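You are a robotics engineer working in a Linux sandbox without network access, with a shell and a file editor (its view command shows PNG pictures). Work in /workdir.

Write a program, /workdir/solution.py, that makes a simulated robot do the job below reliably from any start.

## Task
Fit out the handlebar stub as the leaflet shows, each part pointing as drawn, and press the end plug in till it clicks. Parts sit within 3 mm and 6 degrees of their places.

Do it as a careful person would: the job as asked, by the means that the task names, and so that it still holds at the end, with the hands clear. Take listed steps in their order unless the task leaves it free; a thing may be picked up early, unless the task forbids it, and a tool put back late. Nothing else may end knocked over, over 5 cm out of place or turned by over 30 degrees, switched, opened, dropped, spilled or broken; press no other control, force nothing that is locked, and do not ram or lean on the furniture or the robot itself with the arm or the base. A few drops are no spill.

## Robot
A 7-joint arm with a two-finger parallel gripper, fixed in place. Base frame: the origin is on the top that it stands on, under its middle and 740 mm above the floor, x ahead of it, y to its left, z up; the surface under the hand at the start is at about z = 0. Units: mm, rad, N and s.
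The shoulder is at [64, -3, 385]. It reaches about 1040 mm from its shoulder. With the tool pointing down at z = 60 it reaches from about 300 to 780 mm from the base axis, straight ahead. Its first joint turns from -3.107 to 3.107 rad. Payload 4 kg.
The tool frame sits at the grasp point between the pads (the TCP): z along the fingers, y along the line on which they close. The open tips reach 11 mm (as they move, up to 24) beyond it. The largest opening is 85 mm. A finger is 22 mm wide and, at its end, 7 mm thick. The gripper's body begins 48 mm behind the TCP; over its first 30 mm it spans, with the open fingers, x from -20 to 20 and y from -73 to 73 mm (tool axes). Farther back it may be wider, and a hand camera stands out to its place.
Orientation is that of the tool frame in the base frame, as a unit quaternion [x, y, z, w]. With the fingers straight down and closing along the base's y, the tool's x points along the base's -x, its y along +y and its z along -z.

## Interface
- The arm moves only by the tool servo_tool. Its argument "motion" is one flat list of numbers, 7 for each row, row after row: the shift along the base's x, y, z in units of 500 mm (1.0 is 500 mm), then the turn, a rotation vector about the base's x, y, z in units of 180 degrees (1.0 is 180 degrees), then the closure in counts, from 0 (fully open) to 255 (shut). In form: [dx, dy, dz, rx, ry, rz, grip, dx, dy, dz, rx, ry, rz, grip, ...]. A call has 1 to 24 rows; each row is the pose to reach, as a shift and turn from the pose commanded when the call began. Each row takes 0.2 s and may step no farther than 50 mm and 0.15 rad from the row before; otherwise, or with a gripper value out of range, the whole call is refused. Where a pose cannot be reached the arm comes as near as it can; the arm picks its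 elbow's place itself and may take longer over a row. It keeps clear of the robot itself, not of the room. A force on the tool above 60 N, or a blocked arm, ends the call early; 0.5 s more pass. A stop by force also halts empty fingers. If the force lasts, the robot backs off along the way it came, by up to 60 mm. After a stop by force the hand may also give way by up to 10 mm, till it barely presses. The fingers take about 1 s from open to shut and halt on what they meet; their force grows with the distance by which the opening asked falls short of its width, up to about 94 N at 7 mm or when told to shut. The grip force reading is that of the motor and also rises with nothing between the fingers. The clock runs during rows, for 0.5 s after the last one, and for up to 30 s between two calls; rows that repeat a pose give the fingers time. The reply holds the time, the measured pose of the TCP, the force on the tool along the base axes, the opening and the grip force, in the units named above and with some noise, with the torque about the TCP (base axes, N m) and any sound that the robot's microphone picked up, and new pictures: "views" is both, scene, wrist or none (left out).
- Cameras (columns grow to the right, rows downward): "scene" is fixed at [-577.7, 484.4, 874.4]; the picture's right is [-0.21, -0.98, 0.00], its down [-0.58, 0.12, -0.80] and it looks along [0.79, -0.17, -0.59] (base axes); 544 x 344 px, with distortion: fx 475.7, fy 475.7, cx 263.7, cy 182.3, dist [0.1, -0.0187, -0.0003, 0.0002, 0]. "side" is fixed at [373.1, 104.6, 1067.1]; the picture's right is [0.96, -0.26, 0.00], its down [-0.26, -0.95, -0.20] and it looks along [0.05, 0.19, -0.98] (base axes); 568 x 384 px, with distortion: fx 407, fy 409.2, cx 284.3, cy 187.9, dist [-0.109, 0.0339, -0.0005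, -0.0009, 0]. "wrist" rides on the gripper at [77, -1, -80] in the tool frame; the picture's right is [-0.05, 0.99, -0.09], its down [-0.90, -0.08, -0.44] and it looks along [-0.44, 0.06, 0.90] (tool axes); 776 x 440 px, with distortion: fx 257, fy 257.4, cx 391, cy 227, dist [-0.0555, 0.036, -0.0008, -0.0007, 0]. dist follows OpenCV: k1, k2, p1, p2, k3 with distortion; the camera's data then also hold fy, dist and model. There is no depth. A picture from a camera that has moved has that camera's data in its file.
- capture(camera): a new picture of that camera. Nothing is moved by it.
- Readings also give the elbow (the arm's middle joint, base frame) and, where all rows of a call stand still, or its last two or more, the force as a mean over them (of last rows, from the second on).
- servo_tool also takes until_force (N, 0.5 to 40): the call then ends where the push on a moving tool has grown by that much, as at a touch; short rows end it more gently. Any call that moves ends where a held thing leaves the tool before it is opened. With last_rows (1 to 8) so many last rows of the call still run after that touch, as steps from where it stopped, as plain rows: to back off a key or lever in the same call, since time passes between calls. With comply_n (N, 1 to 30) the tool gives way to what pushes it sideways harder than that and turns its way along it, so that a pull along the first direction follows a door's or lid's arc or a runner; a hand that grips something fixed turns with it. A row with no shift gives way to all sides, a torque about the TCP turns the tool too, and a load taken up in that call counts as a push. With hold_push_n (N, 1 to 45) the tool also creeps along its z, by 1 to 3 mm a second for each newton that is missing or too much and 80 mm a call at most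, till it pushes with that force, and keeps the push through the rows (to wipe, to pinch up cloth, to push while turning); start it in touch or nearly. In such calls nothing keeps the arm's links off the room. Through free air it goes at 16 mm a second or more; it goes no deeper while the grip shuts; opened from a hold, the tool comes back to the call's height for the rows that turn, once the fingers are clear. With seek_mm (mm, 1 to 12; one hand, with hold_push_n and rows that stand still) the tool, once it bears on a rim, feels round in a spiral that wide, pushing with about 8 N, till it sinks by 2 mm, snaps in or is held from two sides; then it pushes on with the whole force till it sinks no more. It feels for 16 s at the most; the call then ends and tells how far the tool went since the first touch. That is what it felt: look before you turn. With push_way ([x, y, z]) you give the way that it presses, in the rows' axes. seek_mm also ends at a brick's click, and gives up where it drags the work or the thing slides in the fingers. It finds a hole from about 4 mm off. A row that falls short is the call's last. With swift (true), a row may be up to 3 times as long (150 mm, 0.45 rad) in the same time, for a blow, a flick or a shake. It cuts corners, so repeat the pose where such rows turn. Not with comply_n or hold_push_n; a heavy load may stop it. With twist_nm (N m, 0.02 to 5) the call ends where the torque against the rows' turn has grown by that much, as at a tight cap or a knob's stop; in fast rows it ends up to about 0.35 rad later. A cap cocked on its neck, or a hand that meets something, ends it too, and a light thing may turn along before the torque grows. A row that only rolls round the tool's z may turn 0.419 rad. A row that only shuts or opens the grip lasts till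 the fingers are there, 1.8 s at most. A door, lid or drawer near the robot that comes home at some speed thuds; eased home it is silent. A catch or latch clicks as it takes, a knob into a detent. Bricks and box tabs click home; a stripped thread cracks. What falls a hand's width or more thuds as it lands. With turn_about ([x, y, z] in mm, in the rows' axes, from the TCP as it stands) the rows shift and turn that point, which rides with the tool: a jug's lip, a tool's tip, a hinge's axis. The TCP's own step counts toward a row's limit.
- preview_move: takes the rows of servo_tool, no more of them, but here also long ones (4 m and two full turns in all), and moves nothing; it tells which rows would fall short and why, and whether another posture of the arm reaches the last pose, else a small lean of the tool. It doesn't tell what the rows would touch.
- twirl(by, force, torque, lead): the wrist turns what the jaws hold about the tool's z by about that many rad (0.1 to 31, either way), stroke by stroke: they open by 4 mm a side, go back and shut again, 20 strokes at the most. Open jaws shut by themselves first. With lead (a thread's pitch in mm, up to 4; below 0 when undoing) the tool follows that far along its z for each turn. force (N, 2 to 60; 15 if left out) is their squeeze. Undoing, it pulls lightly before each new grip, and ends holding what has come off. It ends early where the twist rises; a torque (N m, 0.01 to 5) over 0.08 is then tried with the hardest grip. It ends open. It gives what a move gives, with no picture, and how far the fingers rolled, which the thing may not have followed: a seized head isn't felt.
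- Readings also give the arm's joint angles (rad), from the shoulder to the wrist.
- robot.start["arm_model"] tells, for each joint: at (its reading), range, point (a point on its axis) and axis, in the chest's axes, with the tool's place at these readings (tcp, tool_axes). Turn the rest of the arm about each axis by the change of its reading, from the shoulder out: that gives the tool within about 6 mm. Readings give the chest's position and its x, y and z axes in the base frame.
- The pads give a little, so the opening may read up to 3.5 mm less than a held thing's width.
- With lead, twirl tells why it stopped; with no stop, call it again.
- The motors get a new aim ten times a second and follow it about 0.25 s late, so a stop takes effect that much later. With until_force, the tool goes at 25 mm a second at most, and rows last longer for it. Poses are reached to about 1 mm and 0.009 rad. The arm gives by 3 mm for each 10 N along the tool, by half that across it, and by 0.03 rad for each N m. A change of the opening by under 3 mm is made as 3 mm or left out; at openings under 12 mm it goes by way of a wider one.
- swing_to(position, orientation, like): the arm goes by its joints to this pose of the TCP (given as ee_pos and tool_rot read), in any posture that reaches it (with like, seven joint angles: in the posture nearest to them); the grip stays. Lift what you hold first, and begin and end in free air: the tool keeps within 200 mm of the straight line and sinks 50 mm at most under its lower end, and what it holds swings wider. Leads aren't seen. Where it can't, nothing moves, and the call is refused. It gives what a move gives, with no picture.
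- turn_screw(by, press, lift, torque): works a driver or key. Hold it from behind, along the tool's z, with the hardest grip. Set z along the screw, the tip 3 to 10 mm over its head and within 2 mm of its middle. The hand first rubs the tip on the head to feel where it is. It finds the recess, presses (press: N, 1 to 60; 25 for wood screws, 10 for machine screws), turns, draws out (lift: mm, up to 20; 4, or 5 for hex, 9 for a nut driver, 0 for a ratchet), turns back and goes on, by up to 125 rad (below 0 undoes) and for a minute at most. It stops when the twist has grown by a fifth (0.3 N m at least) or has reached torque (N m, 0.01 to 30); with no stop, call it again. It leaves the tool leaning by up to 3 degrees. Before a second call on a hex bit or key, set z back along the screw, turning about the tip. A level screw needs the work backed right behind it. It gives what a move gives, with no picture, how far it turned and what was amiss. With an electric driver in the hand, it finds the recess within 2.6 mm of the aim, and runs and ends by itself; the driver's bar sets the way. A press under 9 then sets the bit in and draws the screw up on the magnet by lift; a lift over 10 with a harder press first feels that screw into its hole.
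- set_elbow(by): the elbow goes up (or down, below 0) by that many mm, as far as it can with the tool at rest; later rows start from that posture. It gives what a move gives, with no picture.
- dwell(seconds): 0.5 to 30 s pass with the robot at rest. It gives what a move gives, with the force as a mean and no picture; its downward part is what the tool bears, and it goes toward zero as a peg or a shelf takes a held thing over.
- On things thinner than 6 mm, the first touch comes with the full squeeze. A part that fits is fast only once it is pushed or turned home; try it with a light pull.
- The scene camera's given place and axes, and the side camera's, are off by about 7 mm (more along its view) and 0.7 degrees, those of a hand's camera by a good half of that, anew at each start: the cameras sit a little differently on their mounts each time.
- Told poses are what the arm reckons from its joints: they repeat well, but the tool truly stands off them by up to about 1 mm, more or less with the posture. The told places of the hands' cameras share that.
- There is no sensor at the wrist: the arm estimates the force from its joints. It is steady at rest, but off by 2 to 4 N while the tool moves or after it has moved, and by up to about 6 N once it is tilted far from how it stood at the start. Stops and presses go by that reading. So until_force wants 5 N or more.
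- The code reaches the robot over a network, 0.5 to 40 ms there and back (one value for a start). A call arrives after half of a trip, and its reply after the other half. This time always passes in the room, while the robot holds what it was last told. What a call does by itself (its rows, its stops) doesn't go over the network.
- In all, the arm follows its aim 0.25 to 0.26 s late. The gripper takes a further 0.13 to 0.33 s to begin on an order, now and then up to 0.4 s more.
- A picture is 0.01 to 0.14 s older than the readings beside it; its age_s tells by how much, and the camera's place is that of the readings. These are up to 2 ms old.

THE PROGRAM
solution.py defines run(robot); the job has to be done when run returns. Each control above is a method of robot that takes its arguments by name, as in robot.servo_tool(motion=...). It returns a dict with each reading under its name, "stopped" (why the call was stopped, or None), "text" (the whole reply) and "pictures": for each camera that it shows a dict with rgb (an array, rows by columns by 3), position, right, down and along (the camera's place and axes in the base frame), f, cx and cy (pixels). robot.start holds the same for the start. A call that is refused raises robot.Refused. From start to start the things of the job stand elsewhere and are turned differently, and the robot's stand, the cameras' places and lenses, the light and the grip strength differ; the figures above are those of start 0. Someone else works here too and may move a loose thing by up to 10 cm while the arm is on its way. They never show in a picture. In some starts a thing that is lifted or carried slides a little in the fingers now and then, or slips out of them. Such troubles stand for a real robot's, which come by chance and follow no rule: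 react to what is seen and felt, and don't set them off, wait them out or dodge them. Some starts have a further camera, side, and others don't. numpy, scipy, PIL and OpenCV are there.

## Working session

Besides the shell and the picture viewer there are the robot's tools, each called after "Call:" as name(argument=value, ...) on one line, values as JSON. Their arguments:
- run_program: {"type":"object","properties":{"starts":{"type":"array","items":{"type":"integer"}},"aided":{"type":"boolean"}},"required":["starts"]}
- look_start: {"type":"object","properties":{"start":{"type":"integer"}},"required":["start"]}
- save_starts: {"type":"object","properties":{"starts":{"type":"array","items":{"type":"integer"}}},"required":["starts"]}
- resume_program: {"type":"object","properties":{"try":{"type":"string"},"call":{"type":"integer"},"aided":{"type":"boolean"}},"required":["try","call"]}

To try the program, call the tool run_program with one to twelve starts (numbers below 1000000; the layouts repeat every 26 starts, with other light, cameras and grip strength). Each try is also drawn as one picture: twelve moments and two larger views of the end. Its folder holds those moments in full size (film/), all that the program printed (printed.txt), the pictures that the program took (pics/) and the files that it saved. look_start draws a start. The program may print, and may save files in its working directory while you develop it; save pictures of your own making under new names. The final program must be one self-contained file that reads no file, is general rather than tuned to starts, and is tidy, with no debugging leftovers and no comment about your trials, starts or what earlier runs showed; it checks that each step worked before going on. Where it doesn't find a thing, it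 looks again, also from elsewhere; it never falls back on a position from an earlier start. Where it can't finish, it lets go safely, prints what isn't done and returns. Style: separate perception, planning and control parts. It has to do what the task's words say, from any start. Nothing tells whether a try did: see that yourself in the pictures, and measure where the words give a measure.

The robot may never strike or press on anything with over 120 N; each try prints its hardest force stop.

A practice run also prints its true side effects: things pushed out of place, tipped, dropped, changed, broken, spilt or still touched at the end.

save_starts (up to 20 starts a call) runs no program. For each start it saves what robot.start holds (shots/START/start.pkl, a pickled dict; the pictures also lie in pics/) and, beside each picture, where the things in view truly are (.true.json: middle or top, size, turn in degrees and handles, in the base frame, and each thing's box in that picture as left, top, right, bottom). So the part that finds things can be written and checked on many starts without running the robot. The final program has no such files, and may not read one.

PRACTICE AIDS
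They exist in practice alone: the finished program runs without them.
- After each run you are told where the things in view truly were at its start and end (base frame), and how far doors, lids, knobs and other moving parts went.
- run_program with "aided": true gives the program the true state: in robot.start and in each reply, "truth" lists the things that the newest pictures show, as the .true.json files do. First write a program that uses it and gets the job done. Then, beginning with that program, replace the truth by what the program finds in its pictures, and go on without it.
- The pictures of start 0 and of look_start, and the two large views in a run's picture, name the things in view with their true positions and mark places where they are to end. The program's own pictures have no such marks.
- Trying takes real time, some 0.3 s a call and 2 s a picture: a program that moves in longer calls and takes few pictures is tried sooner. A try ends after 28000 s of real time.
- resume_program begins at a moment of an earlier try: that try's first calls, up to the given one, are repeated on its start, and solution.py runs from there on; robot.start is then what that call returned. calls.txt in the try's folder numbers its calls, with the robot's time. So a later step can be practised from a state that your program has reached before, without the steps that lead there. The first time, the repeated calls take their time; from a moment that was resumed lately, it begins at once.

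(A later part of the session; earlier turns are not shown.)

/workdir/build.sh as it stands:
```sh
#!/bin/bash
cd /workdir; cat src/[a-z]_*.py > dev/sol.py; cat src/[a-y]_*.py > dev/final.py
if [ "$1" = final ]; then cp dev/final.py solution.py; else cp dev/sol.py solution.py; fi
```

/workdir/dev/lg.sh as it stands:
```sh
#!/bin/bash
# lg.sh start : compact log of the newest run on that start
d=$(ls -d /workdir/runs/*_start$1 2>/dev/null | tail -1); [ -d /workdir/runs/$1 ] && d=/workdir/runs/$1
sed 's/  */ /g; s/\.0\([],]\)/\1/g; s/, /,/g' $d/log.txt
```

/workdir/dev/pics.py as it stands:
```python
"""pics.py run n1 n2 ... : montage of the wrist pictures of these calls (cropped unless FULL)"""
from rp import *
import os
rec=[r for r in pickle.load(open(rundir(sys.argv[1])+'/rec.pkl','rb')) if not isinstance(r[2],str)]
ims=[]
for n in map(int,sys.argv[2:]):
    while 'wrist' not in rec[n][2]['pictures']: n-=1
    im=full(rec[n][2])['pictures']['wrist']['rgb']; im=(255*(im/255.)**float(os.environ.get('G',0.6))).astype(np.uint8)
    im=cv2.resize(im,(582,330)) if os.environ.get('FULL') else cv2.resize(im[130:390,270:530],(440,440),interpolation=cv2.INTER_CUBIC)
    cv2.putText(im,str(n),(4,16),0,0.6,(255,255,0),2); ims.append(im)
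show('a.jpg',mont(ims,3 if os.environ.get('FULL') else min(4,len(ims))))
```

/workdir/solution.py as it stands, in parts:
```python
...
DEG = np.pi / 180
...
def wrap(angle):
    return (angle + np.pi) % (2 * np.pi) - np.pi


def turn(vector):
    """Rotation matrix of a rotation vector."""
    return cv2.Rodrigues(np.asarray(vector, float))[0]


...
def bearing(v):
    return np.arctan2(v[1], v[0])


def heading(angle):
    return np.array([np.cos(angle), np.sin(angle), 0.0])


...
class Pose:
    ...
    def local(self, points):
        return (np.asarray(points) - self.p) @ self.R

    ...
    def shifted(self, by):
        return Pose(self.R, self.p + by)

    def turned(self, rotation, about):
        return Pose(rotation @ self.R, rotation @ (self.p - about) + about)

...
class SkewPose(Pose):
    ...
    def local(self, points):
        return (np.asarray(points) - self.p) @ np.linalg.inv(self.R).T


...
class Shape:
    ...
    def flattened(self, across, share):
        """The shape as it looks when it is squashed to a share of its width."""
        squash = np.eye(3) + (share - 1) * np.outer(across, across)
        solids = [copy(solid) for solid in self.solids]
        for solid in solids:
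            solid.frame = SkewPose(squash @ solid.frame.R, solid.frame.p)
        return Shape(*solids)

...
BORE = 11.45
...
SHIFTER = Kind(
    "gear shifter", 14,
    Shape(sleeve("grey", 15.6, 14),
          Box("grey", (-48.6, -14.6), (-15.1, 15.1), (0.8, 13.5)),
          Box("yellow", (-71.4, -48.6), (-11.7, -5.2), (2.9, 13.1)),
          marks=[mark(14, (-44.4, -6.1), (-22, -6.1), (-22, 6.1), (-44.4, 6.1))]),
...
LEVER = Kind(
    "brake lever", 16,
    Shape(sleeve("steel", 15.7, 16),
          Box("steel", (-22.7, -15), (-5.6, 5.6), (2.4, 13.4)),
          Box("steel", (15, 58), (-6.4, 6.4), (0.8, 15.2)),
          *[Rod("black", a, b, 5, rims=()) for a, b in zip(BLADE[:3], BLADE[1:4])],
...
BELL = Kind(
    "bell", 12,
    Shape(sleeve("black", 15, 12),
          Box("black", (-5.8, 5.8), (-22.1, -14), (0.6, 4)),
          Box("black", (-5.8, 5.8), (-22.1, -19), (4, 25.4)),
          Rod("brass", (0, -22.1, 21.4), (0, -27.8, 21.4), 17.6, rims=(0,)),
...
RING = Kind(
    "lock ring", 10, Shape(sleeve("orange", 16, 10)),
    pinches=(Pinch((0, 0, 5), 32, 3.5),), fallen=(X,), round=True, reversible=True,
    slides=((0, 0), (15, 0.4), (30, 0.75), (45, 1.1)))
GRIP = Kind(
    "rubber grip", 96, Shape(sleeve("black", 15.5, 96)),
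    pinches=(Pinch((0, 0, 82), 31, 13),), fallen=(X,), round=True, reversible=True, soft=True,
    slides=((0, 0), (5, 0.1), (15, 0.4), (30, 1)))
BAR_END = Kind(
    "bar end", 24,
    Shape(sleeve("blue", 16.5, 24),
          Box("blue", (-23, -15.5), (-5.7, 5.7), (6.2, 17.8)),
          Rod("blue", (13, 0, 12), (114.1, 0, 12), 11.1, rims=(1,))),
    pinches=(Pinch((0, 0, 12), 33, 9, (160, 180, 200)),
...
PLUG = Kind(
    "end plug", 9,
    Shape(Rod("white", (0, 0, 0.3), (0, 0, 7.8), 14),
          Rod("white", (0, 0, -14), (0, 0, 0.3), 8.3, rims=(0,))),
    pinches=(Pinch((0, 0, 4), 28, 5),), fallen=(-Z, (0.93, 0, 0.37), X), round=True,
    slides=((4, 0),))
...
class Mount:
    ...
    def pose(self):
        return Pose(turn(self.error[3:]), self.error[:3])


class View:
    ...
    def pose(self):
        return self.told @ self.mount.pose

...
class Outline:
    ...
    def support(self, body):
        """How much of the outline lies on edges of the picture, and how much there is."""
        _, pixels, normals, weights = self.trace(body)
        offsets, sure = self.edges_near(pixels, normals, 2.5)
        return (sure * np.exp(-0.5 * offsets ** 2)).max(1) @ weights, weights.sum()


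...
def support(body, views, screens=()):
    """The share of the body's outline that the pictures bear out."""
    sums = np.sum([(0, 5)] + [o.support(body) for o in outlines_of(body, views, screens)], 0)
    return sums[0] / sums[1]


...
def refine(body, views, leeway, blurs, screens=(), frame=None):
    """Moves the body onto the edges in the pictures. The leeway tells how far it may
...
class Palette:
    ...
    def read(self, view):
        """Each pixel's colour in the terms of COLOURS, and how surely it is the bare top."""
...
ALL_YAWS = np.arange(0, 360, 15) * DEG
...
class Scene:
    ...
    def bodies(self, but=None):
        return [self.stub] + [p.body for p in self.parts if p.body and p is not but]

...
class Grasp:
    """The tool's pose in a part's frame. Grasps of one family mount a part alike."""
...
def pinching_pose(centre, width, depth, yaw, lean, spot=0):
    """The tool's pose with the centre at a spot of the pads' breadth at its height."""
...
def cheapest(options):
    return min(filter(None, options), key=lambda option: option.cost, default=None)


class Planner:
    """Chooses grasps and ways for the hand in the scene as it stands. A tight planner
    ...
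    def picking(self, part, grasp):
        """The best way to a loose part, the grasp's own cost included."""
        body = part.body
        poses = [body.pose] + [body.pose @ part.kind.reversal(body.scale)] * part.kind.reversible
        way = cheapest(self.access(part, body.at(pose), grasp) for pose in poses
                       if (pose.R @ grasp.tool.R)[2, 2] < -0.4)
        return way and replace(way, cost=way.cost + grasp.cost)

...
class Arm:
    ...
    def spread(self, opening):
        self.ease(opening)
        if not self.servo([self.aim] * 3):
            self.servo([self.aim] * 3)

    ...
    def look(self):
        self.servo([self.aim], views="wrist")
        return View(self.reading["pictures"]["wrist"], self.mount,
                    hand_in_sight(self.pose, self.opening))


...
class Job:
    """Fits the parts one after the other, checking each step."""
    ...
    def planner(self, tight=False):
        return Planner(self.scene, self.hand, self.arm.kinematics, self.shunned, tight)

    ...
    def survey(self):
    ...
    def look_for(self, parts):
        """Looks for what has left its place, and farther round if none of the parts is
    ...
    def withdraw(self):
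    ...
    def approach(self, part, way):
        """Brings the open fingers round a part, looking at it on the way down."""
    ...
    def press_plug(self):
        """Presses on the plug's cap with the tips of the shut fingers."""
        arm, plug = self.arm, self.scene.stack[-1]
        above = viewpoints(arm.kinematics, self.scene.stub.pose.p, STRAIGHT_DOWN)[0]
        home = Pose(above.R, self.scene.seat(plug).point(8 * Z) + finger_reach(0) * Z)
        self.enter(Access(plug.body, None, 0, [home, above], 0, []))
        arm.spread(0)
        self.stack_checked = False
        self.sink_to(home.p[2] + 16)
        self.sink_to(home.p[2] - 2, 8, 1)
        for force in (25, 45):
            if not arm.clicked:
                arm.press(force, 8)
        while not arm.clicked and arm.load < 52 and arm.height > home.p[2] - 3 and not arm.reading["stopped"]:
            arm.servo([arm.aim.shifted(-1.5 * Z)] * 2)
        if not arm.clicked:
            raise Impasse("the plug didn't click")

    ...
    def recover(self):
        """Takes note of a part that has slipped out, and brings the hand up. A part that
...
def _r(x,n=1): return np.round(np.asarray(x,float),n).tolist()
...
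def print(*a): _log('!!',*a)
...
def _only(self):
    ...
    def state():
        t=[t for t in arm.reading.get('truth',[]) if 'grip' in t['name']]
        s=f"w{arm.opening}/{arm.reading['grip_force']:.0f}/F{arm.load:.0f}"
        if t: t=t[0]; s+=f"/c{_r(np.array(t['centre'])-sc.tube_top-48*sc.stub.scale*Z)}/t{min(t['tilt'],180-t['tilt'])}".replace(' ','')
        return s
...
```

View /workdir/v/b.jpg

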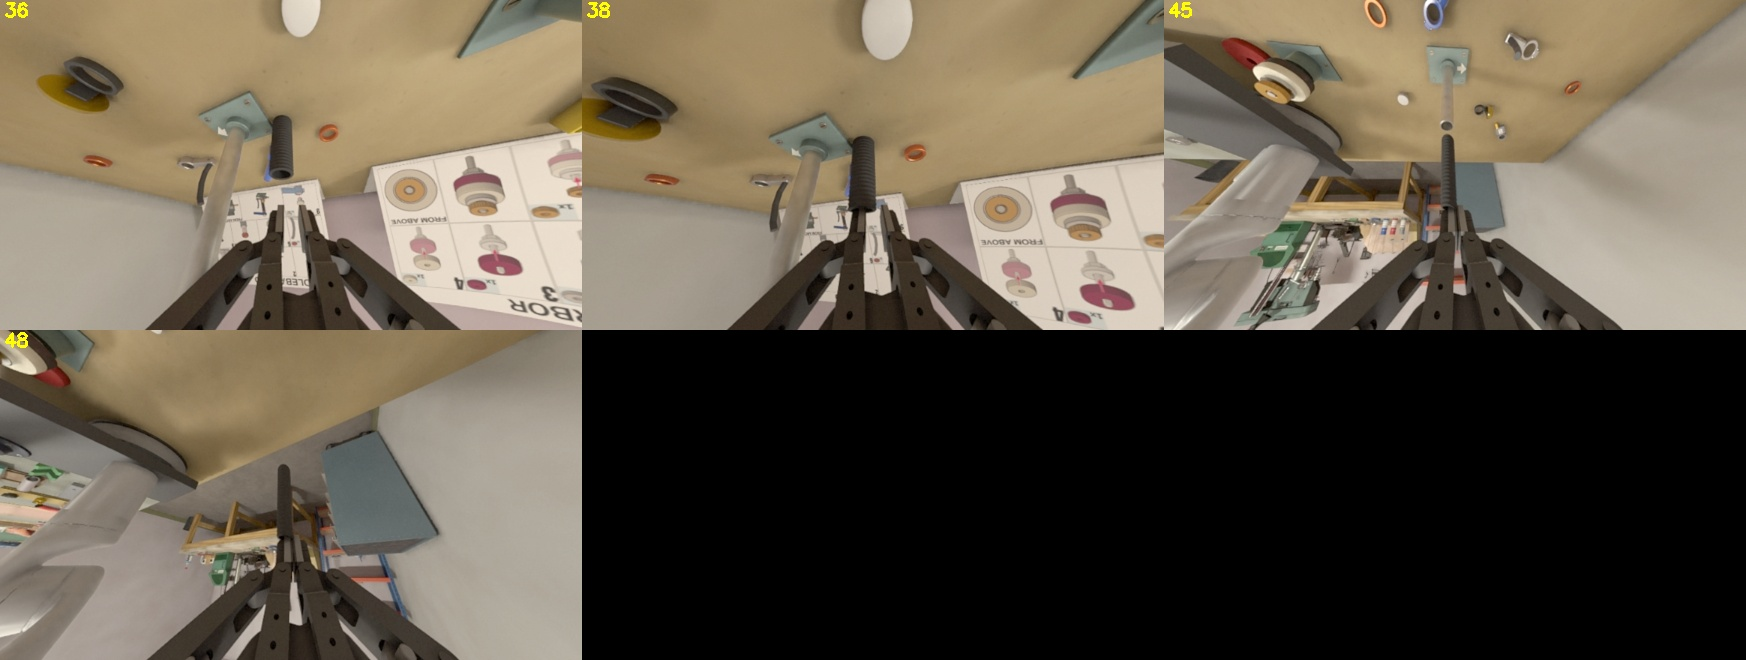

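View /workdir/v/a.jpg

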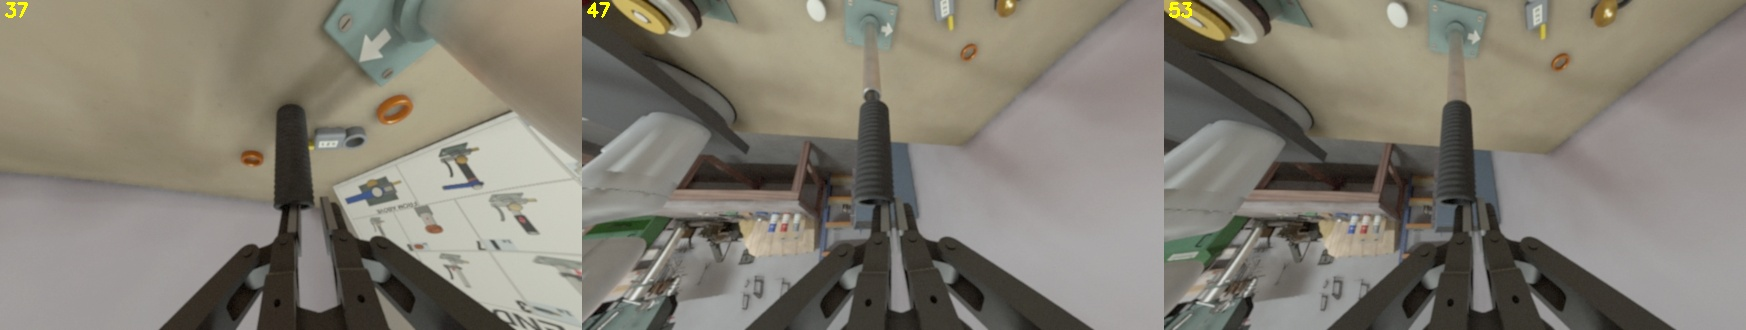

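```bash
cd /workdir && cat > dev/x_wall2.py <<'EOF'

# (lean, chord, asked opening)
MODES=((40,15,0.3),(40,15,0),(40,15,3),(40,11,0.3),(40,8,0.3),(40,18,0.3),(20,15,0.3),(-35,15,0.3),(40,13,2),(40,15,0.3))
LEAFLET_ORDER=(GRIP,SHIFTER,LEVER,BELL,RING,RING,BAR_END,PLUG)
object.__setattr__(GRIP,'slides',((100,0),))
object.__setattr__(GRIP,'soft',False)
_n=[0]
_go=grasps_of
def grasps_of(kind,scale):
    if kind is not GRIP: return _go(kind,scale)
    lean,chord,_=MODES[min(_n[0],len(MODES)-1)]; chord*=scale
    inner=np.sqrt((BORE*scale)**2-chord**2/4); outer=15.5*scale; l=lean*DEG
    return [Grasp(pinching_pose(96*scale*Z+side*(inner+outer)/2*heading(yaw+90*DEG),outer-inner,chord*abs(np.sin(l))*np.cos(l),yaw,l),outer-inner,0,('wall',lean,side)) for side in (-1,1) for yaw in ALL_YAWS]
_cl=Planner.clearance
def _clear(self,poses,opening,body,carried=None):
    r=_cl(self,poses,opening,body,carried)
    return r+2.5 if body.shape is GRIP.shape and opening<20 else r
Planner.clearance=_clear
def _only(self):
    self.survey(); sc=self.scene; arm=self.arm; part=sc.parts[0]
    def state():
        t=[t for t in arm.reading.get('truth',[]) if 'grip' in t['name']]
        s=f"w{arm.opening}/{arm.reading['grip_force']:.0f}/F{arm.load:.0f}"
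        if t: t=t[0]; s+=f"/c{_r(arm.pose.local(t['centre']))}/t{min(t['tilt'],180-t['tilt'])}/yaw{wrap(t['yaw']*DEG-bearing(arm.pose.R[:,1]))/DEG:.0f}".replace(' ','')
        return s
    for i,m in enumerate(MODES):
        _n[0]=i
        try:
            self.look_for([part]); pl=self.planner()
            way=cheapest(pl.picking(part,g) for g in grasps_of(GRIP,sc.stub.scale))
            if not way or way.blockers: print('TRY',m,'no way'); continue
            self.approach(part,way)
            arm.spread(m[2]); v=arm.look(); b=part.body; y=arm.pose.R[:,1]
            flat=replace(b,shape=GRIP.shape.flattened(b.pose.R.T@y,0.5),pose=b.pose.shifted(0.5*y*(y@(arm.pose.p-b.pose.p))))
            sp=[support(refine(x,[v],(2,2,1,0.03,0.03,0),(4,2,1),sc.bodies(part)),[v],sc.bodies(part)) for x in (b,flat)]
            print('TRY',m,round(way.grasp.width,1),state(),_r(sp,2),'ROUND' if sp[0]>sp[1] else 'flat')
            arm.spread(way.opening); self.withdraw()
        except Setback as e:
            print(e); self.recover()
Job.run=_only
EOF
./build.sh; cat dev/x_wall2.py >> solution.py
```

```text
(no output)
```

Call:
run_program(starts=[24,9,10], aided=true)

```text
start 24: the program ran to its end; ended at 336 s after 176 calls; force stops 0; side effects: none; picture: runs/043_start24/film.png
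truly, at the start (base frame, mm): gear shifter middle [640.0, 256.0, 3.0], turned 123.0 degrees; brake lever middle [354.0, 311.0, 52.0], turned 141.0 degrees; brass bell middle [762.0, 280.0, 17.0], turned -48.0 degrees; lock ring middle [568.0, 283.0, 1.0], turned 11.0 degrees; rubber grip middle [636.0, 192.0, 47.0], turned 0.0 degrees; lock ring middle [741.0, 183.0, 1.0], turned -127.0 degrees; blue bar end middle [446.0, 329.0, 9.0], turned -107.0 degrees; end plug middle [415.0, 225.0, 8.0], turned -45.0 degrees; brass thumb nut middle [219.0, 216.0, 100.0], turned -4.0 degrees; clamping flange middle [219.0, 216.0, 88.0], turned -4.0 degrees; felt wheel middle [219.0, 216.0, 75.0], turned -4.0 degrees
truly, at the end (base frame, mm): gear shifter middle [640.0, 256.0, 3.0], turned 123.0 degrees; brake lever middle [354.0, 311.0, 52.0], turned 141.0 degrees; brass bell middle [762.0, 280.0, 17.0], turned -48.0 degrees; lock ring middle [568.0, 283.0, 1.0], turned 11.0 degrees; rubber grip middle [640.0, 183.0, 47.0], turned -26.0 degrees; lock ring middle [741.0, 183.0, 1.0], turned -127.0 degrees; blue bar end middle [446.0, 329.0, 9.0], turned -107.0 degrees; end plug middle [415.0, 225.0, 8.0], turned -45.0 degrees; handlebar leaflet middle [592.0, 500.0, 121.0], turned -4.0 degrees

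start 9: the program ran to its end; ended at 316 s after 153 calls; force stops 0; side effects: none; picture: runs/043_start9/film.png
truly, at the start (base frame, mm): gear shifter middle [670.0, 9.0, -2.0], turned -61.0 degrees; brake lever middle [633.0, 224.0, 40.0], turned 163.0 degrees; brass bell middle [593.0, 85.0, 10.0], turned 94.0 degrees; lock ring middle [805.0, 149.0, -4.0], turned 159.0 degrees; rubber grip middle [436.0, 208.0, 36.0], turned 177.0 degrees; lock ring middle [375.0, 252.0, -4.0], turned -128.0 degrees; blue bar end middle [497.0, 290.0, 3.0], turned 49.0 degrees; end plug middle [377.0, 116.0, 2.0], turned -33.0 degrees
truly, at the end (base frame, mm): gear shifter middle [670.0, 9.0, -2.0], turned -61.0 degrees; brake lever middle [633.0, 224.0, 40.0], turned 163.0 degrees; brass bell middle [593.0, 85.0, 10.0], turned 94.0 degrees; lock ring middle [805.0, 149.0, -4.0], turned 159.0 degrees; rubber grip middle [413.0, 200.0, 36.0], turned 153.0 degrees; lock ring middle [375.0, 252.0, -4.0], turned -128.0 degrees; blue bar end middle [497.0, 290.0, 3.0], turned 49.0 degrees; end plug middle [377.0, 116.0, 2.0], turned -33.0 degrees; brass thumb nut middle [202.0, 177.0, 100.0], turned -1.0 degrees; clamping flange middle [202.0, 177.0, 87.0], turned -1.0 degrees; felt wheel middle [202.0, 177.0, 74.0], turned -1.0 degrees; worn wheel middle [202.0, 177.0, 56.0], turned -1.0 degrees; arbor shaft middle [202.0, 177.0, 53.0], turned -1.0 degrees

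start 10: the program ran to its end; ended at 353 s after 173 calls; force stops 0; side effects: none; picture: runs/043_start10/film.png
truly, at the start (base frame, mm): gear shifter middle [393.0, 158.0, 3.0], turned 2.0 degrees; brake lever middle [206.0, 405.0, 48.0], turned 97.0 degrees; brass bell middle [670.0, 459.0, 15.0], turned -60.0 degrees; lock ring middle [376.0, 457.0, 1.0], turned -9.0 degrees; rubber grip middle [318.0, 259.0, 44.0], turned -92.0 degrees; lock ring middle [491.0, 414.0, 1.0], turned -39.0 degrees; blue bar end middle [704.0, 301.0, 7.0], turned -62.0 degrees; end plug middle [331.0, 184.0, 7.0], turned 73.0 degrees
truly, at the end (base frame, mm): gear shifter middle [393.0, 158.0, 3.0], turned 2.0 degrees; brake lever middle [206.0, 405.0, 48.0], turned 97.0 degrees; brass bell middle [670.0, 459.0, 15.0], turned -60.0 degrees; lock ring middle [376.0, 457.0, 1.0], turned -9.0 degrees; rubber grip middle [338.0, 251.0, 44.0], turned -89.0 degrees; lock ring middle [491.0, 414.0, 1.0], turned -39.0 degrees; blue bar end middle [704.0, 301.0, 7.0], turned -62.0 degrees; end plug middle [331.0, 184.0, 7.0], turned 73.0 degrees; brass thumb nut middle [116.0, 271.0, 101.0], turned 4.0 degrees; clamping flange middle [116.0, 271.0, 89.0], turned 4.0 degrees; felt wheel middle [116.0, 271.0, 76.0], turned 4.0 degrees; worn wheel middle [116.0, 271.0, 59.0], turned 4.0 degrees; arbor shaft middle [116.0, 271.0, 56.0], turned 4.0 degrees
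```

```bash
cd /workdir && for s in 24 9 10; do dev/lg.sh $s | grep -E '!!|thud' | cut -c1-150 | head -30; echo; done
```

```text
!! TRY (40,15,0.3) 7.2 w5.1/91/F3/c[40.1,-15.2,58.2]/t1/yaw-123 [0.76,0.38] ROUND
!! TRY (40,15,0) 7.2 w3.9/89/F4/c[42.2,-14.1,58.5]/t0/yaw-136 [0.76,0.37] ROUND
!! TRY (40,15,3) 7.2 w3.9/34/F4/c[41,-14,59.4]/t0/yaw-135 [0.76,0.36] ROUND
!! TRY (40,11,0.3) 5.8 w3.9/90/F4/c[41.5,-14.3,59.3]/t0/yaw-135 [0.75,0.37] ROUND
!! TRY (40,8,0.3) 5.0 w3.9/89/F1/c[41.9,-14.2,59.7]/t0/yaw-135 [0.74,0.37] ROUND
!! TRY (40,18,0.3) 8.9 w3.9/90/F7/c[41.3,-14.3,58.6]/t0/yaw-135 [0.76,0.37] ROUND
!! TRY (20,15,0.3) 7.2 w3.9/89/F3/c[26.4,-15,69.8]/t0/yaw-166 [0.75,0.33] ROUND
!! TRY (-35,15,0.3) 7.2 w3.9/90/F6/c[-36.6,-13.5,62.9]/t0/yaw135 [0.68,0.32] ROUND
!! TRY (40,13,2) 6.4 w5.1/91/F4/c[40.8,-15.3,57.9]/t1/yaw-150 [0.76,0.38] ROUND
!! TRY (40,15,0.3) 7.2 w5.1/91/F3/c[39.7,-15.1,58.5]/t1/yaw-152 [0.76,0.38] ROUND

!! TRY (40,15,0.3) 6.3 w2.9/58/F5/c[36,-10.4,51.5]/t3/yaw20 [0.4,0.41] flat
!! TRY (40,15,0) 6.3 w2.9/58/F4/c[36.2,-10.1,51.7]/t3/yaw17 [0.41,0.47] flat
!! TRY (40,15,3) 6.3 w2.9/58/F2/c[36,-9.6,52.2]/t3/yaw18 [0.39,0.37] ROUND
!! TRY (40,11,0.3) 5.0 w2.9/58/F3/c[36.8,-10.4,53.1]/t3/yaw16 [0.39,0.41] flat
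!! TRY (40,8,0.3) 4.4 w2.9/58/F-0/c[36.9,-13.6,54]/t1/yaw0 [0.45,0.24] ROUND
!! TRY (40,18,0.3) no way
!! TRY (20,15,0.3) 6.3 w2.9/58/F5/c[23.5,-10.3,61.7]/t3/yaw60 [0.32,0.37] flat
!! things aren't where they were
!! TRY (40,13,2) 5.5 w2.9/20/F1/c[35.3,-13.9,52.1]/t2/yaw-1 [0.2,0.53] flat
!! TRY (40,15,0.3) 6.3 w2.9/58/F7/c[35.3,-11,52]/t2/yaw-2 [0.38,0.48] flat

!! TRY (40,15,0.3) 6.9 w5.2/63/F3/c[36.7,-13.9,54.5]/t1/yaw90 [0.79,0.42] ROUND
!! TRY (40,15,0) 6.9 w5.2/63/F2/c[36.4,-13.6,54.6]/t1/yaw92 [0.81,0.43] ROUND
!! TRY (40,15,3) 6.9 w5.2/24/F0/c[37.5,-14.5,54.5]/t3/yaw93 [0.78,0.41] ROUND
!! TRY (40,11,0.3) 5.5 w5.2/63/F0/c[36.2,-15.4,55.1]/t3/yaw92 [0.8,0.41] ROUND
!! TRY (40,8,0.3) 4.8 w4.5/62/F-2/c[38,-14.6,56.5]/t2/yaw-150 [0.82,0.42] ROUND
!! TRY (40,18,0.3) 8.4 w5.5/63/F2/c[36.4,-13.3,54]/t1/yaw92 [0.8,0.41] ROUND
!! TRY (20,15,0.3) 6.9 w4.5/62/F1/c[23.1,-12.7,65.7]/t1/yaw103 [0.82,0.41] ROUND
!! TRY (-35,15,0.3) 6.9 w5.5/63/F-2/c[-32.1,14.3,57.6]/t2/yaw42 [0.84,0.33] ROUND
!! TRY (40,13,2) 6.1 w4.8/24/F-1/c[37.1,-14.5,55.2]/t1/yaw88 [0.82,0.42] ROUND
!! TRY (40,15,0.3) 6.9 w5.2/62/F1/c[37.7,-14.5,54.5]/t1/yaw89 [0.79,0.42] ROUND
```

```bash
cd /workdir/dev && N=$(./lg.sh 9 | grep -B3 '!! TRY' | grep PIC | sed 's/ #\([0-9]*\).*/\1/' | tr '\n' ' '); echo $N; python pics.py 043_start9 $N; for s in $(seq 0 25); do echo -n "$s:$(./lg.sh $s 2>/dev/null | grep -m1 '^scene' | awk '{print $7}') "; done
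```

```text
40 54 68 82 96 113 137 151
0:0.945 1:1.024 2:1.042 3: 4:0.996 5:1.018 6: 7: 8:1.02 9:0.913 10:1.002 11:0.952 12:1.076 13:0.999 14:0.928 15:0.97 16:0.959 17:0.913 18:0.966 19:0.988 20:0.98 21:1.071 22:0.942 23:1.005 24:1.054 25:0.943 
```

View /workdir/v/a.jpg

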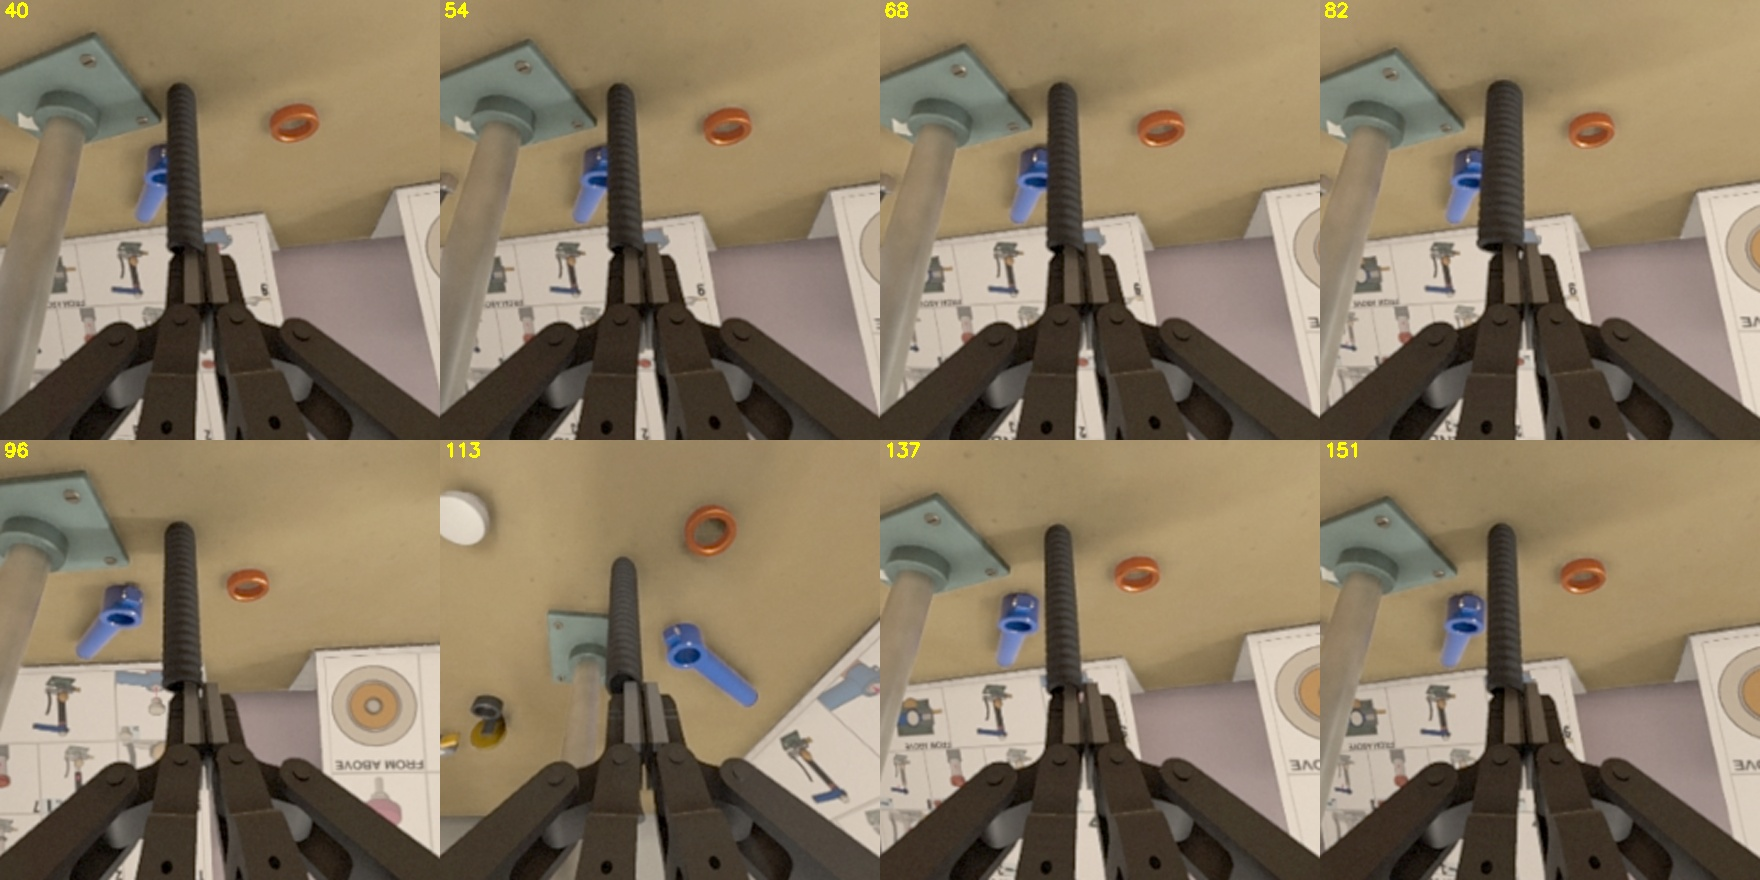

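```bash
cd /workdir && python - <<'EOF'
s=open('dev/x_wall2.py').read()
s=s.replace("MODES=((40,15,0.3),(40,15,0),(40,15,3),(40,11,0.3),(40,8,0.3),(40,18,0.3),(20,15,0.3),(-35,15,0.3),(40,13,2),(40,15,0.3))","MODES=((40,15,0),(40,15,4),(40,15,-4),(40,15,8),(40,15,-8))")
s=s.replace("lean,chord,_=","lean,chord,roll=")
s=s.replace("""    return [Grasp(pinching_pose(96*scale*Z+side*(inner+outer)/2*heading(yaw+90*DEG),outer-inner,chord*abs(np.sin(l))*np.cos(l),yaw,l),outer-inner,0,('wall',lean,side)) for side in (-1,1) for yaw in ALL_YAWS]""",
"""    return [Grasp(pinching_pose(c,outer-inner,chord*abs(np.sin(l))*np.cos(l),yaw,l).turned(turn(heading(yaw)*side*roll*DEG),c),outer-inner,0,('wall',lean,side)) for side in (-1,1) for yaw in ALL_YAWS for c in [96*scale*Z+side*(inner+outer)/2*heading(yaw+90*DEG)]]""")
s=s.replace("arm.spread(m[2])","arm.spread(0)").replace("'ROUND' if sp[0]>sp[1]","'ROUND' if sp[0]>sp[1]+0.25")
open('dev/x_wall3.py','w').write(s)
EOF
./build.sh; cat dev/x_wall3.py >> solution.py
```

```text
(no output)
```

Call:
run_program(starts=[9,17,14,0], aided=true)

```text
start 9: the program ran to its end; ended at 173 s after 84 calls; force stops 0; side effects: none; picture: runs/044_start9/film.png
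truly, at the start (base frame, mm): gear shifter middle [670.0, 9.0, -2.0], turned -61.0 degrees; brake lever middle [633.0, 224.0, 40.0], turned 163.0 degrees; brass bell middle [593.0, 85.0, 10.0], turned 94.0 degrees; lock ring middle [805.0, 149.0, -4.0], turned 159.0 degrees; rubber grip middle [436.0, 208.0, 36.0], turned 177.0 degrees; lock ring middle [375.0, 252.0, -4.0], turned -128.0 degrees; blue bar end middle [497.0, 290.0, 3.0], turned 49.0 degrees; end plug middle [377.0, 116.0, 2.0], turned -33.0 degrees
truly, at the end (base frame, mm): gear shifter middle [670.0, 9.0, -2.0], turned -61.0 degrees; brake lever middle [633.0, 224.0, 40.0], turned 163.0 degrees; brass bell middle [593.0, 85.0, 10.0], turned 94.0 degrees; lock ring middle [805.0, 149.0, -4.0], turned 159.0 degrees; rubber grip middle [437.0, 230.0, 36.0], turned 164.0 degrees; lock ring middle [375.0, 252.0, -4.0], turned -128.0 degrees; blue bar end middle [497.0, 290.0, 3.0], turned 49.0 degrees; end plug middle [377.0, 116.0, 2.0], turned -33.0 degrees; brass thumb nut middle [202.0, 177.0, 100.0], turned -1.0 degrees; clamping flange middle [202.0, 177.0, 87.0], turned -1.0 degrees; felt wheel middle [202.0, 177.0, 74.0], turned -1.0 degrees; worn wheel middle [202.0, 177.0, 56.0], turned -1.0 degrees; arbor shaft middle [202.0, 177.0, 53.0], turned -1.0 degrees; handlebar leaflet middle [642.0, 495.0, 124.0], turned -3.0 degrees

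start 17: the program ran to its end; ended at 194 s after 92 calls; force stops 0; side effects: none; picture: runs/044_start17/film.png
truly, at the start (base frame, mm): gear shifter middle [781.0, 123.0, 0.0], turned -54.0 degrees; brake lever middle [501.0, 192.0, 42.0], turned -33.0 degrees; brass bell middle [544.0, 108.0, 12.0], turned -87.0 degrees; lock ring middle [468.0, 357.0, -2.0], turned 19.0 degrees; rubber grip middle [388.0, 355.0, 37.0], turned -163.0 degrees; lock ring middle [597.0, 303.0, -2.0], turned 158.0 degrees; blue bar end middle [629.0, 221.0, 4.0], turned 50.0 degrees; end plug middle [431.0, 249.0, 4.0], turned -5.0 degrees; brass thumb nut middle [229.0, 257.0, 110.0], turned -2.0 degrees; clamping flange middle [229.0, 257.0, 96.0], turned -2.0 degrees; felt wheel middle [229.0, 257.0, 82.0], turned -2.0 degrees; worn wheel middle [229.0, 257.0, 63.0], turned -2.0 degrees; arbor shaft middle [229.0, 257.0, 60.0], turned -2.0 degrees; arbor leaflet middle [121.0, 581.0, 137.0], turned -2.0 degrees
truly, at the end (base frame, mm): gear shifter middle [781.0, 123.0, 0.0], turned -54.0 degrees; brake lever middle [501.0, 192.0, 42.0], turned -33.0 degrees; brass bell middle [544.0, 108.0, 12.0], turned -87.0 degrees; lock ring middle [468.0, 357.0, -2.0], turned 19.0 degrees; rubber grip middle [377.0, 347.0, 37.0], turned -159.0 degrees; lock ring middle [597.0, 303.0, -2.0], turned 158.0 degrees; blue bar end middle [629.0, 221.0, 4.0], turned 50.0 degrees; end plug middle [431.0, 249.0, 4.0], turned -5.0 degrees; brass thumb nut middle [229.0, 257.0, 110.0], turned -2.0 degrees; clamping flange middle [229.0, 257.0, 96.0], turned -2.0 degrees; felt wheel middle [229.0, 257.0, 82.0], turned -2.0 degrees; worn wheel middle [229.0, 257.0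, 63.0], turned -2.0 degrees; arbor shaft middle [229.0, 257.0, 60.0], turned -2.0 degrees; handlebar leaflet middle [689.0, 536.0, 137.0], turned -4.0 degrees

start 14: the program ran to its end; ended at 193 s after 97 calls; force stops 0; side effects: none; picture: runs/044_start14/film.png
truly, at the start (base frame, mm): gear shifter middle [711.0, 252.0, -2.0], turned -36.0 degrees; brake lever middle [326.0, 179.0, 41.0], turned 43.0 degrees; brass bell middle [502.0, 109.0, 10.0], turned 97.0 degrees; lock ring middle [444.0, 334.0, -3.0], turned -94.0 degrees; rubber grip middle [518.0, 180.0, 36.0], turned 146.0 degrees; lock ring middle [493.0, 341.0, -3.0], turned 126.0 degrees; blue bar end middle [556.0, -13.0, 3.0], turned 12.0 degrees; end plug middle [619.0, 287.0, 3.0], turned 110.0 degrees; brass thumb nut middle [166.0, 198.0, 100.0], turned 2.0 degrees; clamping flange middle [166.0, 198.0, 87.0], turned 2.0 degrees; felt wheel middle [166.0, 198.0, 74.0], turned 2.0 degrees; worn wheel middle [166.0, 198.0, 56.0], turned 2.0 degrees; arbor shaft middle [166.0, 198.0, 53.0], turned 2.0 degrees; handlebar leaflet middle [535.0, 524.0, 134.0], turned 1.0 degrees
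truly, at the end (base frame, mm): gear shifter middle [711.0, 252.0, -2.0], turned -36.0 degrees; brake lever middle [326.0, 179.0, 41.0], turned 43.0 degrees; brass bell middle [502.0, 109.0, 10.0], turned 97.0 degrees; lock ring middle [444.0, 334.0, -3.0], turned -94.0 degrees; rubber grip middle [532.0, 170.0, 36.0], turned 144.0 degrees; lock ring middle [493.0, 341.0, -3.0], turned 126.0 degrees; blue bar end middle [556.0, -13.0, 3.0], turned 12.0 degrees; end plug middle [619.0, 287.0, 3.0], turned 110.0 degrees; brass thumb nut middle [166.0, 198.0, 100.0], turned 2.0 degrees; clamping flange middle [166.0, 198.0, 87.0], turned 2.0 degrees; handlebar leaflet middle [535.0, 524.0, 134.0], turned 1.0 degrees; felt wheel middle [166.0, 198.0, 74.0], turned 2.0 degrees

start 0: the program ran to its end; ended at 197 s after 97 calls; force stops 0; side effects: none; picture: runs/044_start0/film.png
truly, at the start (base frame, mm): gear shifter middle [436.0, 219.0, 7.0], turned 64.0 degrees; brake lever middle [479.0, 441.0, 50.0], turned -68.0 degrees; brass bell middle [288.0, 412.0, 19.0], turned -139.0 degrees; lock ring middle [657.0, 321.0, 5.0], turned -64.0 degrees; rubber grip middle [143.0, 333.0, 45.0], turned 31.0 degrees; lock ring middle [538.0, 163.0, 5.0], turned 38.0 degrees; blue bar end middle [617.0, 238.0, 11.0], turned 12.0 degrees; end plug middle [382.0, 394.0, 11.0], turned -112.0 degrees; brass thumb nut middle [83.0, 282.0, 110.0], turned 6.0 degrees; clamping flange middle [83.0, 282.0, 97.0], turned 6.0 degrees; felt wheel middle [83.0, 282.0, 83.0], turned 6.0 degrees; worn wheel middle [83.0, 282.0, 65.0], turned 6.0 degrees; arbor shaft middle [83.0, 282.0, 62.0], turned 6.0 degrees
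truly, at the end (base frame, mm): gear shifter middle [436.0, 219.0, 7.0], turned 64.0 degrees; brake lever middle [479.0, 441.0, 50.0], turned -68.0 degrees; brass bell middle [288.0, 412.0, 19.0], turned -139.0 degrees; lock ring middle [657.0, 321.0, 5.0], turned -64.0 degrees; rubber grip middle [157.0, 331.0, 45.0], turned 34.0 degrees; lock ring middle [538.0, 163.0, 5.0], turned 38.0 degrees; blue bar end middle [617.0, 238.0, 11.0], turned 12.0 degrees; end plug middle [382.0, 394.0, 11.0], turned -112.0 degrees; brass thumb nut middle [83.0, 282.0, 110.0], turned 6.0 degrees; clamping flange middle [83.0, 282.0, 97.0], turned 6.0 degrees; felt wheel middle [83.0, 282.0, 83.0], turned 6.0 degrees; worn wheel middle [83.0, 282.0, 65.0], turned 6.0 degrees; arbor shaft middle [83.0, 282.0, 62.0], turned 6.0 degrees; scrap tray middle [-51.0, 390.0, 13.0], turned -15.0 degrees; new wheel middle [-109.0, 239.0, 9.0], turned 47.0 degrees
```

```bash
cd /workdir && for s in 9 17 14 0; do dev/lg.sh $s | grep -E '!!|thud' | cut -c1-150 | head -30; echo; done
```

```text
!! TRY (40,15,0) 6.3 w2.9/58/F4/c[35.3,-9.8,52.3]/t3/yaw106 [0.23,0.39] flat
!! TRY (40,15,4) 6.3 w2.9/58/F3/c[35,-12.1,51.9]/t4/yaw102 [0.35,0.31] flat
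!! things aren't where they were
!! TRY (40,15,8) 6.3 w2.9/58/F3/c[34.5,-15,52.5]/t4/yaw98 [0.39,0.46] flat
!! things aren't where they were

!! TRY (40,15,0) 6.2 w2.9/71/F5/c[34.2,-11.8,51.4]/t1/yaw100 [0.1,0.45] flat
!! TRY (40,15,4) 6.2 w3.1/70/F4/c[34.9,-13.7,51.2]/t2/yaw100 [0.32,0.31] flat
!! TRY (40,15,-4) 6.2 w2.9/71/F0/c[33.9,-11.6,52]/t4/yaw100 [0.12,0.51] flat
!! things aren't where they were
!! TRY (40,15,-8) 6.2 w2.9/71/F-0/c[34.8,9,52.3]/t5/yaw41 [0.4,0.29] flat

!! TRY (40,15,0) 6.4 w3.2/35/F2/c[35.5,-13.5,52.2]/t2/yaw-1 [0.33,0.42] flat
!! TRY (40,15,4) 6.4 w3.7/36/F2/c[34.2,-13.7,51.8]/t1/yaw-0 [0.35,0.39] flat
!! TRY (40,15,-4) 6.4 w3.7/35/F1/c[34.7,-11.1,52]/t4/yaw-16 [0.16,0.4] flat
!! TRY (40,15,8) 6.4 w3.7/35/F3/c[33.4,-16.2,51.3]/t1/yaw-0 [0.38,0.41] flat
!! TRY (40,15,-8) 6.4 w3.2/35/F1/c[35.9,-11.1,52.8]/t5/yaw-18 [0.4,0.45] flat

!! TRY (40,15,0) 6.5 w2.8/88/F1/c[36.5,-10.5,52.3]/t2/yaw141 [0.31,0.57] flat
!! TRY (40,15,4) 6.5 w3.2/88/F2/c[34.5,-13.8,51.9]/t2/yaw158 [0.33,0.47] flat
!! TRY (40,15,-4) 6.5 w2.8/88/F3/c[37.1,-10,52.1]/t3/yaw140 [0.12,0.36] flat
!! TRY (40,15,8) 6.5 w2.8/88/F3/c[34.7,-14.6,51.9]/t4/yaw156 [0.31,0.51] flat
!! TRY (40,15,-8) 6.5 w3.2/88/F-2/c[35.5,-12.5,52.7]/t8/yaw159 [0.07,0.12] flat
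```

```bash
cd /workdir && dev/lg.sh 043_start24 | grep -B6 -E '!! TRY \(40,(18|8),' | cut -c1-150; dev/lg.sh 044_start0 | grep -B6 -E '!! TRY \(40,15,0' | cut -c1-150;  dev/lg.sh 043_start10 | grep -B6 -E '!! TRY \(40,(18),' | cut -c1-150
```

```text
 follow top rubber grip d [0.3,0.1,-0.2] rot [-0,0,0] sup 0.77>0.77 | err [0.6,0.7,0.7] yaw 0.0 tilt 0/0
 #96 191s servo 11r [0.3,0.1,-40.2] 10 -> [623.4,196.8,119.8] F [-0,1,1] w 22.6 0.1 
 #97 192s servo 1r [0,0,0] -> [623.4,197,119.6] F [-0,1,1] w 22.6 0.0 PIC 
 follow top rubber grip d [-0,0,0.2] rot [0,0,0] sup 0.70>0.72 | err [0.6,0.7,0.9] yaw 0.0 tilt 0/0
 #98 194s servo 3r [0,0,0] -> [623.4,196.9,119.6] F [-0,1,1] w 3.9 89.8 
 #99 195s servo 1r [0,0,0] -> [623.4,196.9,119.6] F [-0,1,1] w 3.9 89.2 PIC 
!! TRY (40,8,0.3) 5.0 w3.9/89/F1/c[41.9,-14.2,59.7]/t0/yaw-135 [0.74,0.37] ROUND
--
 #110 216s servo 11r [0.2,-0.1,-40] 10 -> [623.7,193.9,114.4] F [-0,1,1] w 17.9 0.1 
 #111 217s servo 1r [0,0,0] -> [623.5,193.7,114.3] F [-1,1,1] w 17.9 0.1 PIC 
 follow top rubber grip d [-0,-0,0.3] rot [0,0,0] sup 0.68>0.71 | err [0.5,0.6,1] yaw 0.0 tilt 0/0
 #112 220s servo 3r [0,0,0] -> [624,194.9,118.3] F [-1,1,7] w 3.9 90.2 
 #113 221s servo 3r [0,0,0] -> [624,194.9,118.3] F [-1,1,6] w 3.9 89.9 
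 #114 221s servo 1r [0,0,0] -> [624,194.9,118.3] F [-1,1,7] w 3.9 89.9 PIC 
!! TRY (40,18,0.3) 8.9 w3.9/90/F7/c[41.3,-14.3,58.6]/t0/yaw-135 [0.76,0.37] ROUND
 follow top rubber grip d [0.1,0,0.2] rot [-0,0,-0] sup 0.79>0.81 | err [-1.4,0.6,-0.7] yaw 0.0 tilt 0/0
 #36 89s servo 10r [0.1,0,-39.8] 10 -> [145.6,320.2,107.6] F [-2,-2,-2] w 15.6 0.2 
 #37 90s servo 1r [0,0,0] -> [145.6,320.1,107.9] F [-2,-2,-2] w 15.6 0.1 PIC 
 follow top rubber grip d [0.1,-0.1,0.2] rot [0,0,-0] sup 0.69>0.70 | err [-1.3,0.6,-0.5] yaw 0.0 tilt 0/0
 #38 92s servo 3r [0,0,0] -> [145.5,320.1,109.4] F [-2,-2,3] w 2.8 88.1 
 #39 93s servo 1r [0,0,0] -> [145.8,320.1,109.5] F [-2,-2,1] w 2.8 87.6 PIC 
!! TRY (40,15,0) 6.5 w2.8/88/F1/c[36.5,-10.5,52.3]/t2/yaw141 [0.31,0.57] flat
 follow top rubber grip d [-0.1,0.1,0.1] rot [-0,0,0] sup 0.87>0.88 | err [0.2,1,-1.1] yaw 0.0 tilt 0/0
 #111 231s servo 10r [-0.1,0.1,-39.9] 10 -> [322.6,246.5,107.6] F [2,2,-1] w 18.0 0.1 
 #112 232s servo 1r [0,0,0] -> [322.8,246.4,108] F [2,2,-1] w 18.0 0.0 PIC 
 follow top rubber grip d [0.1,0,0] rot [0,0,0] sup 0.76>0.78 | err [0.3,1,-1.1] yaw 0.0 tilt 0/0
 #113 234s servo 3r [0,0,0] -> [322.2,246.5,108.8] F [1,2,2] w 5.5 63.1 
 #114 235s servo 1r [0,0,0] -> [322.2,246.5,108.8] F [1,2,2] w 5.5 63.3 PIC 
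!! TRY (40,18,0.3) 8.4 w5.5/63/F2/c[36.4,-13.3,54]/t1/yaw92 [0.8,0.41] ROUND
```

```bash
cd /workdir && sed -i 's/^MODES=.*/MODES=((40,15,0),(25,10,0))/' dev/x_wall3.py; ./build.sh; cat dev/x_wall3.py >> solution.py
```

```text
(no output)
```

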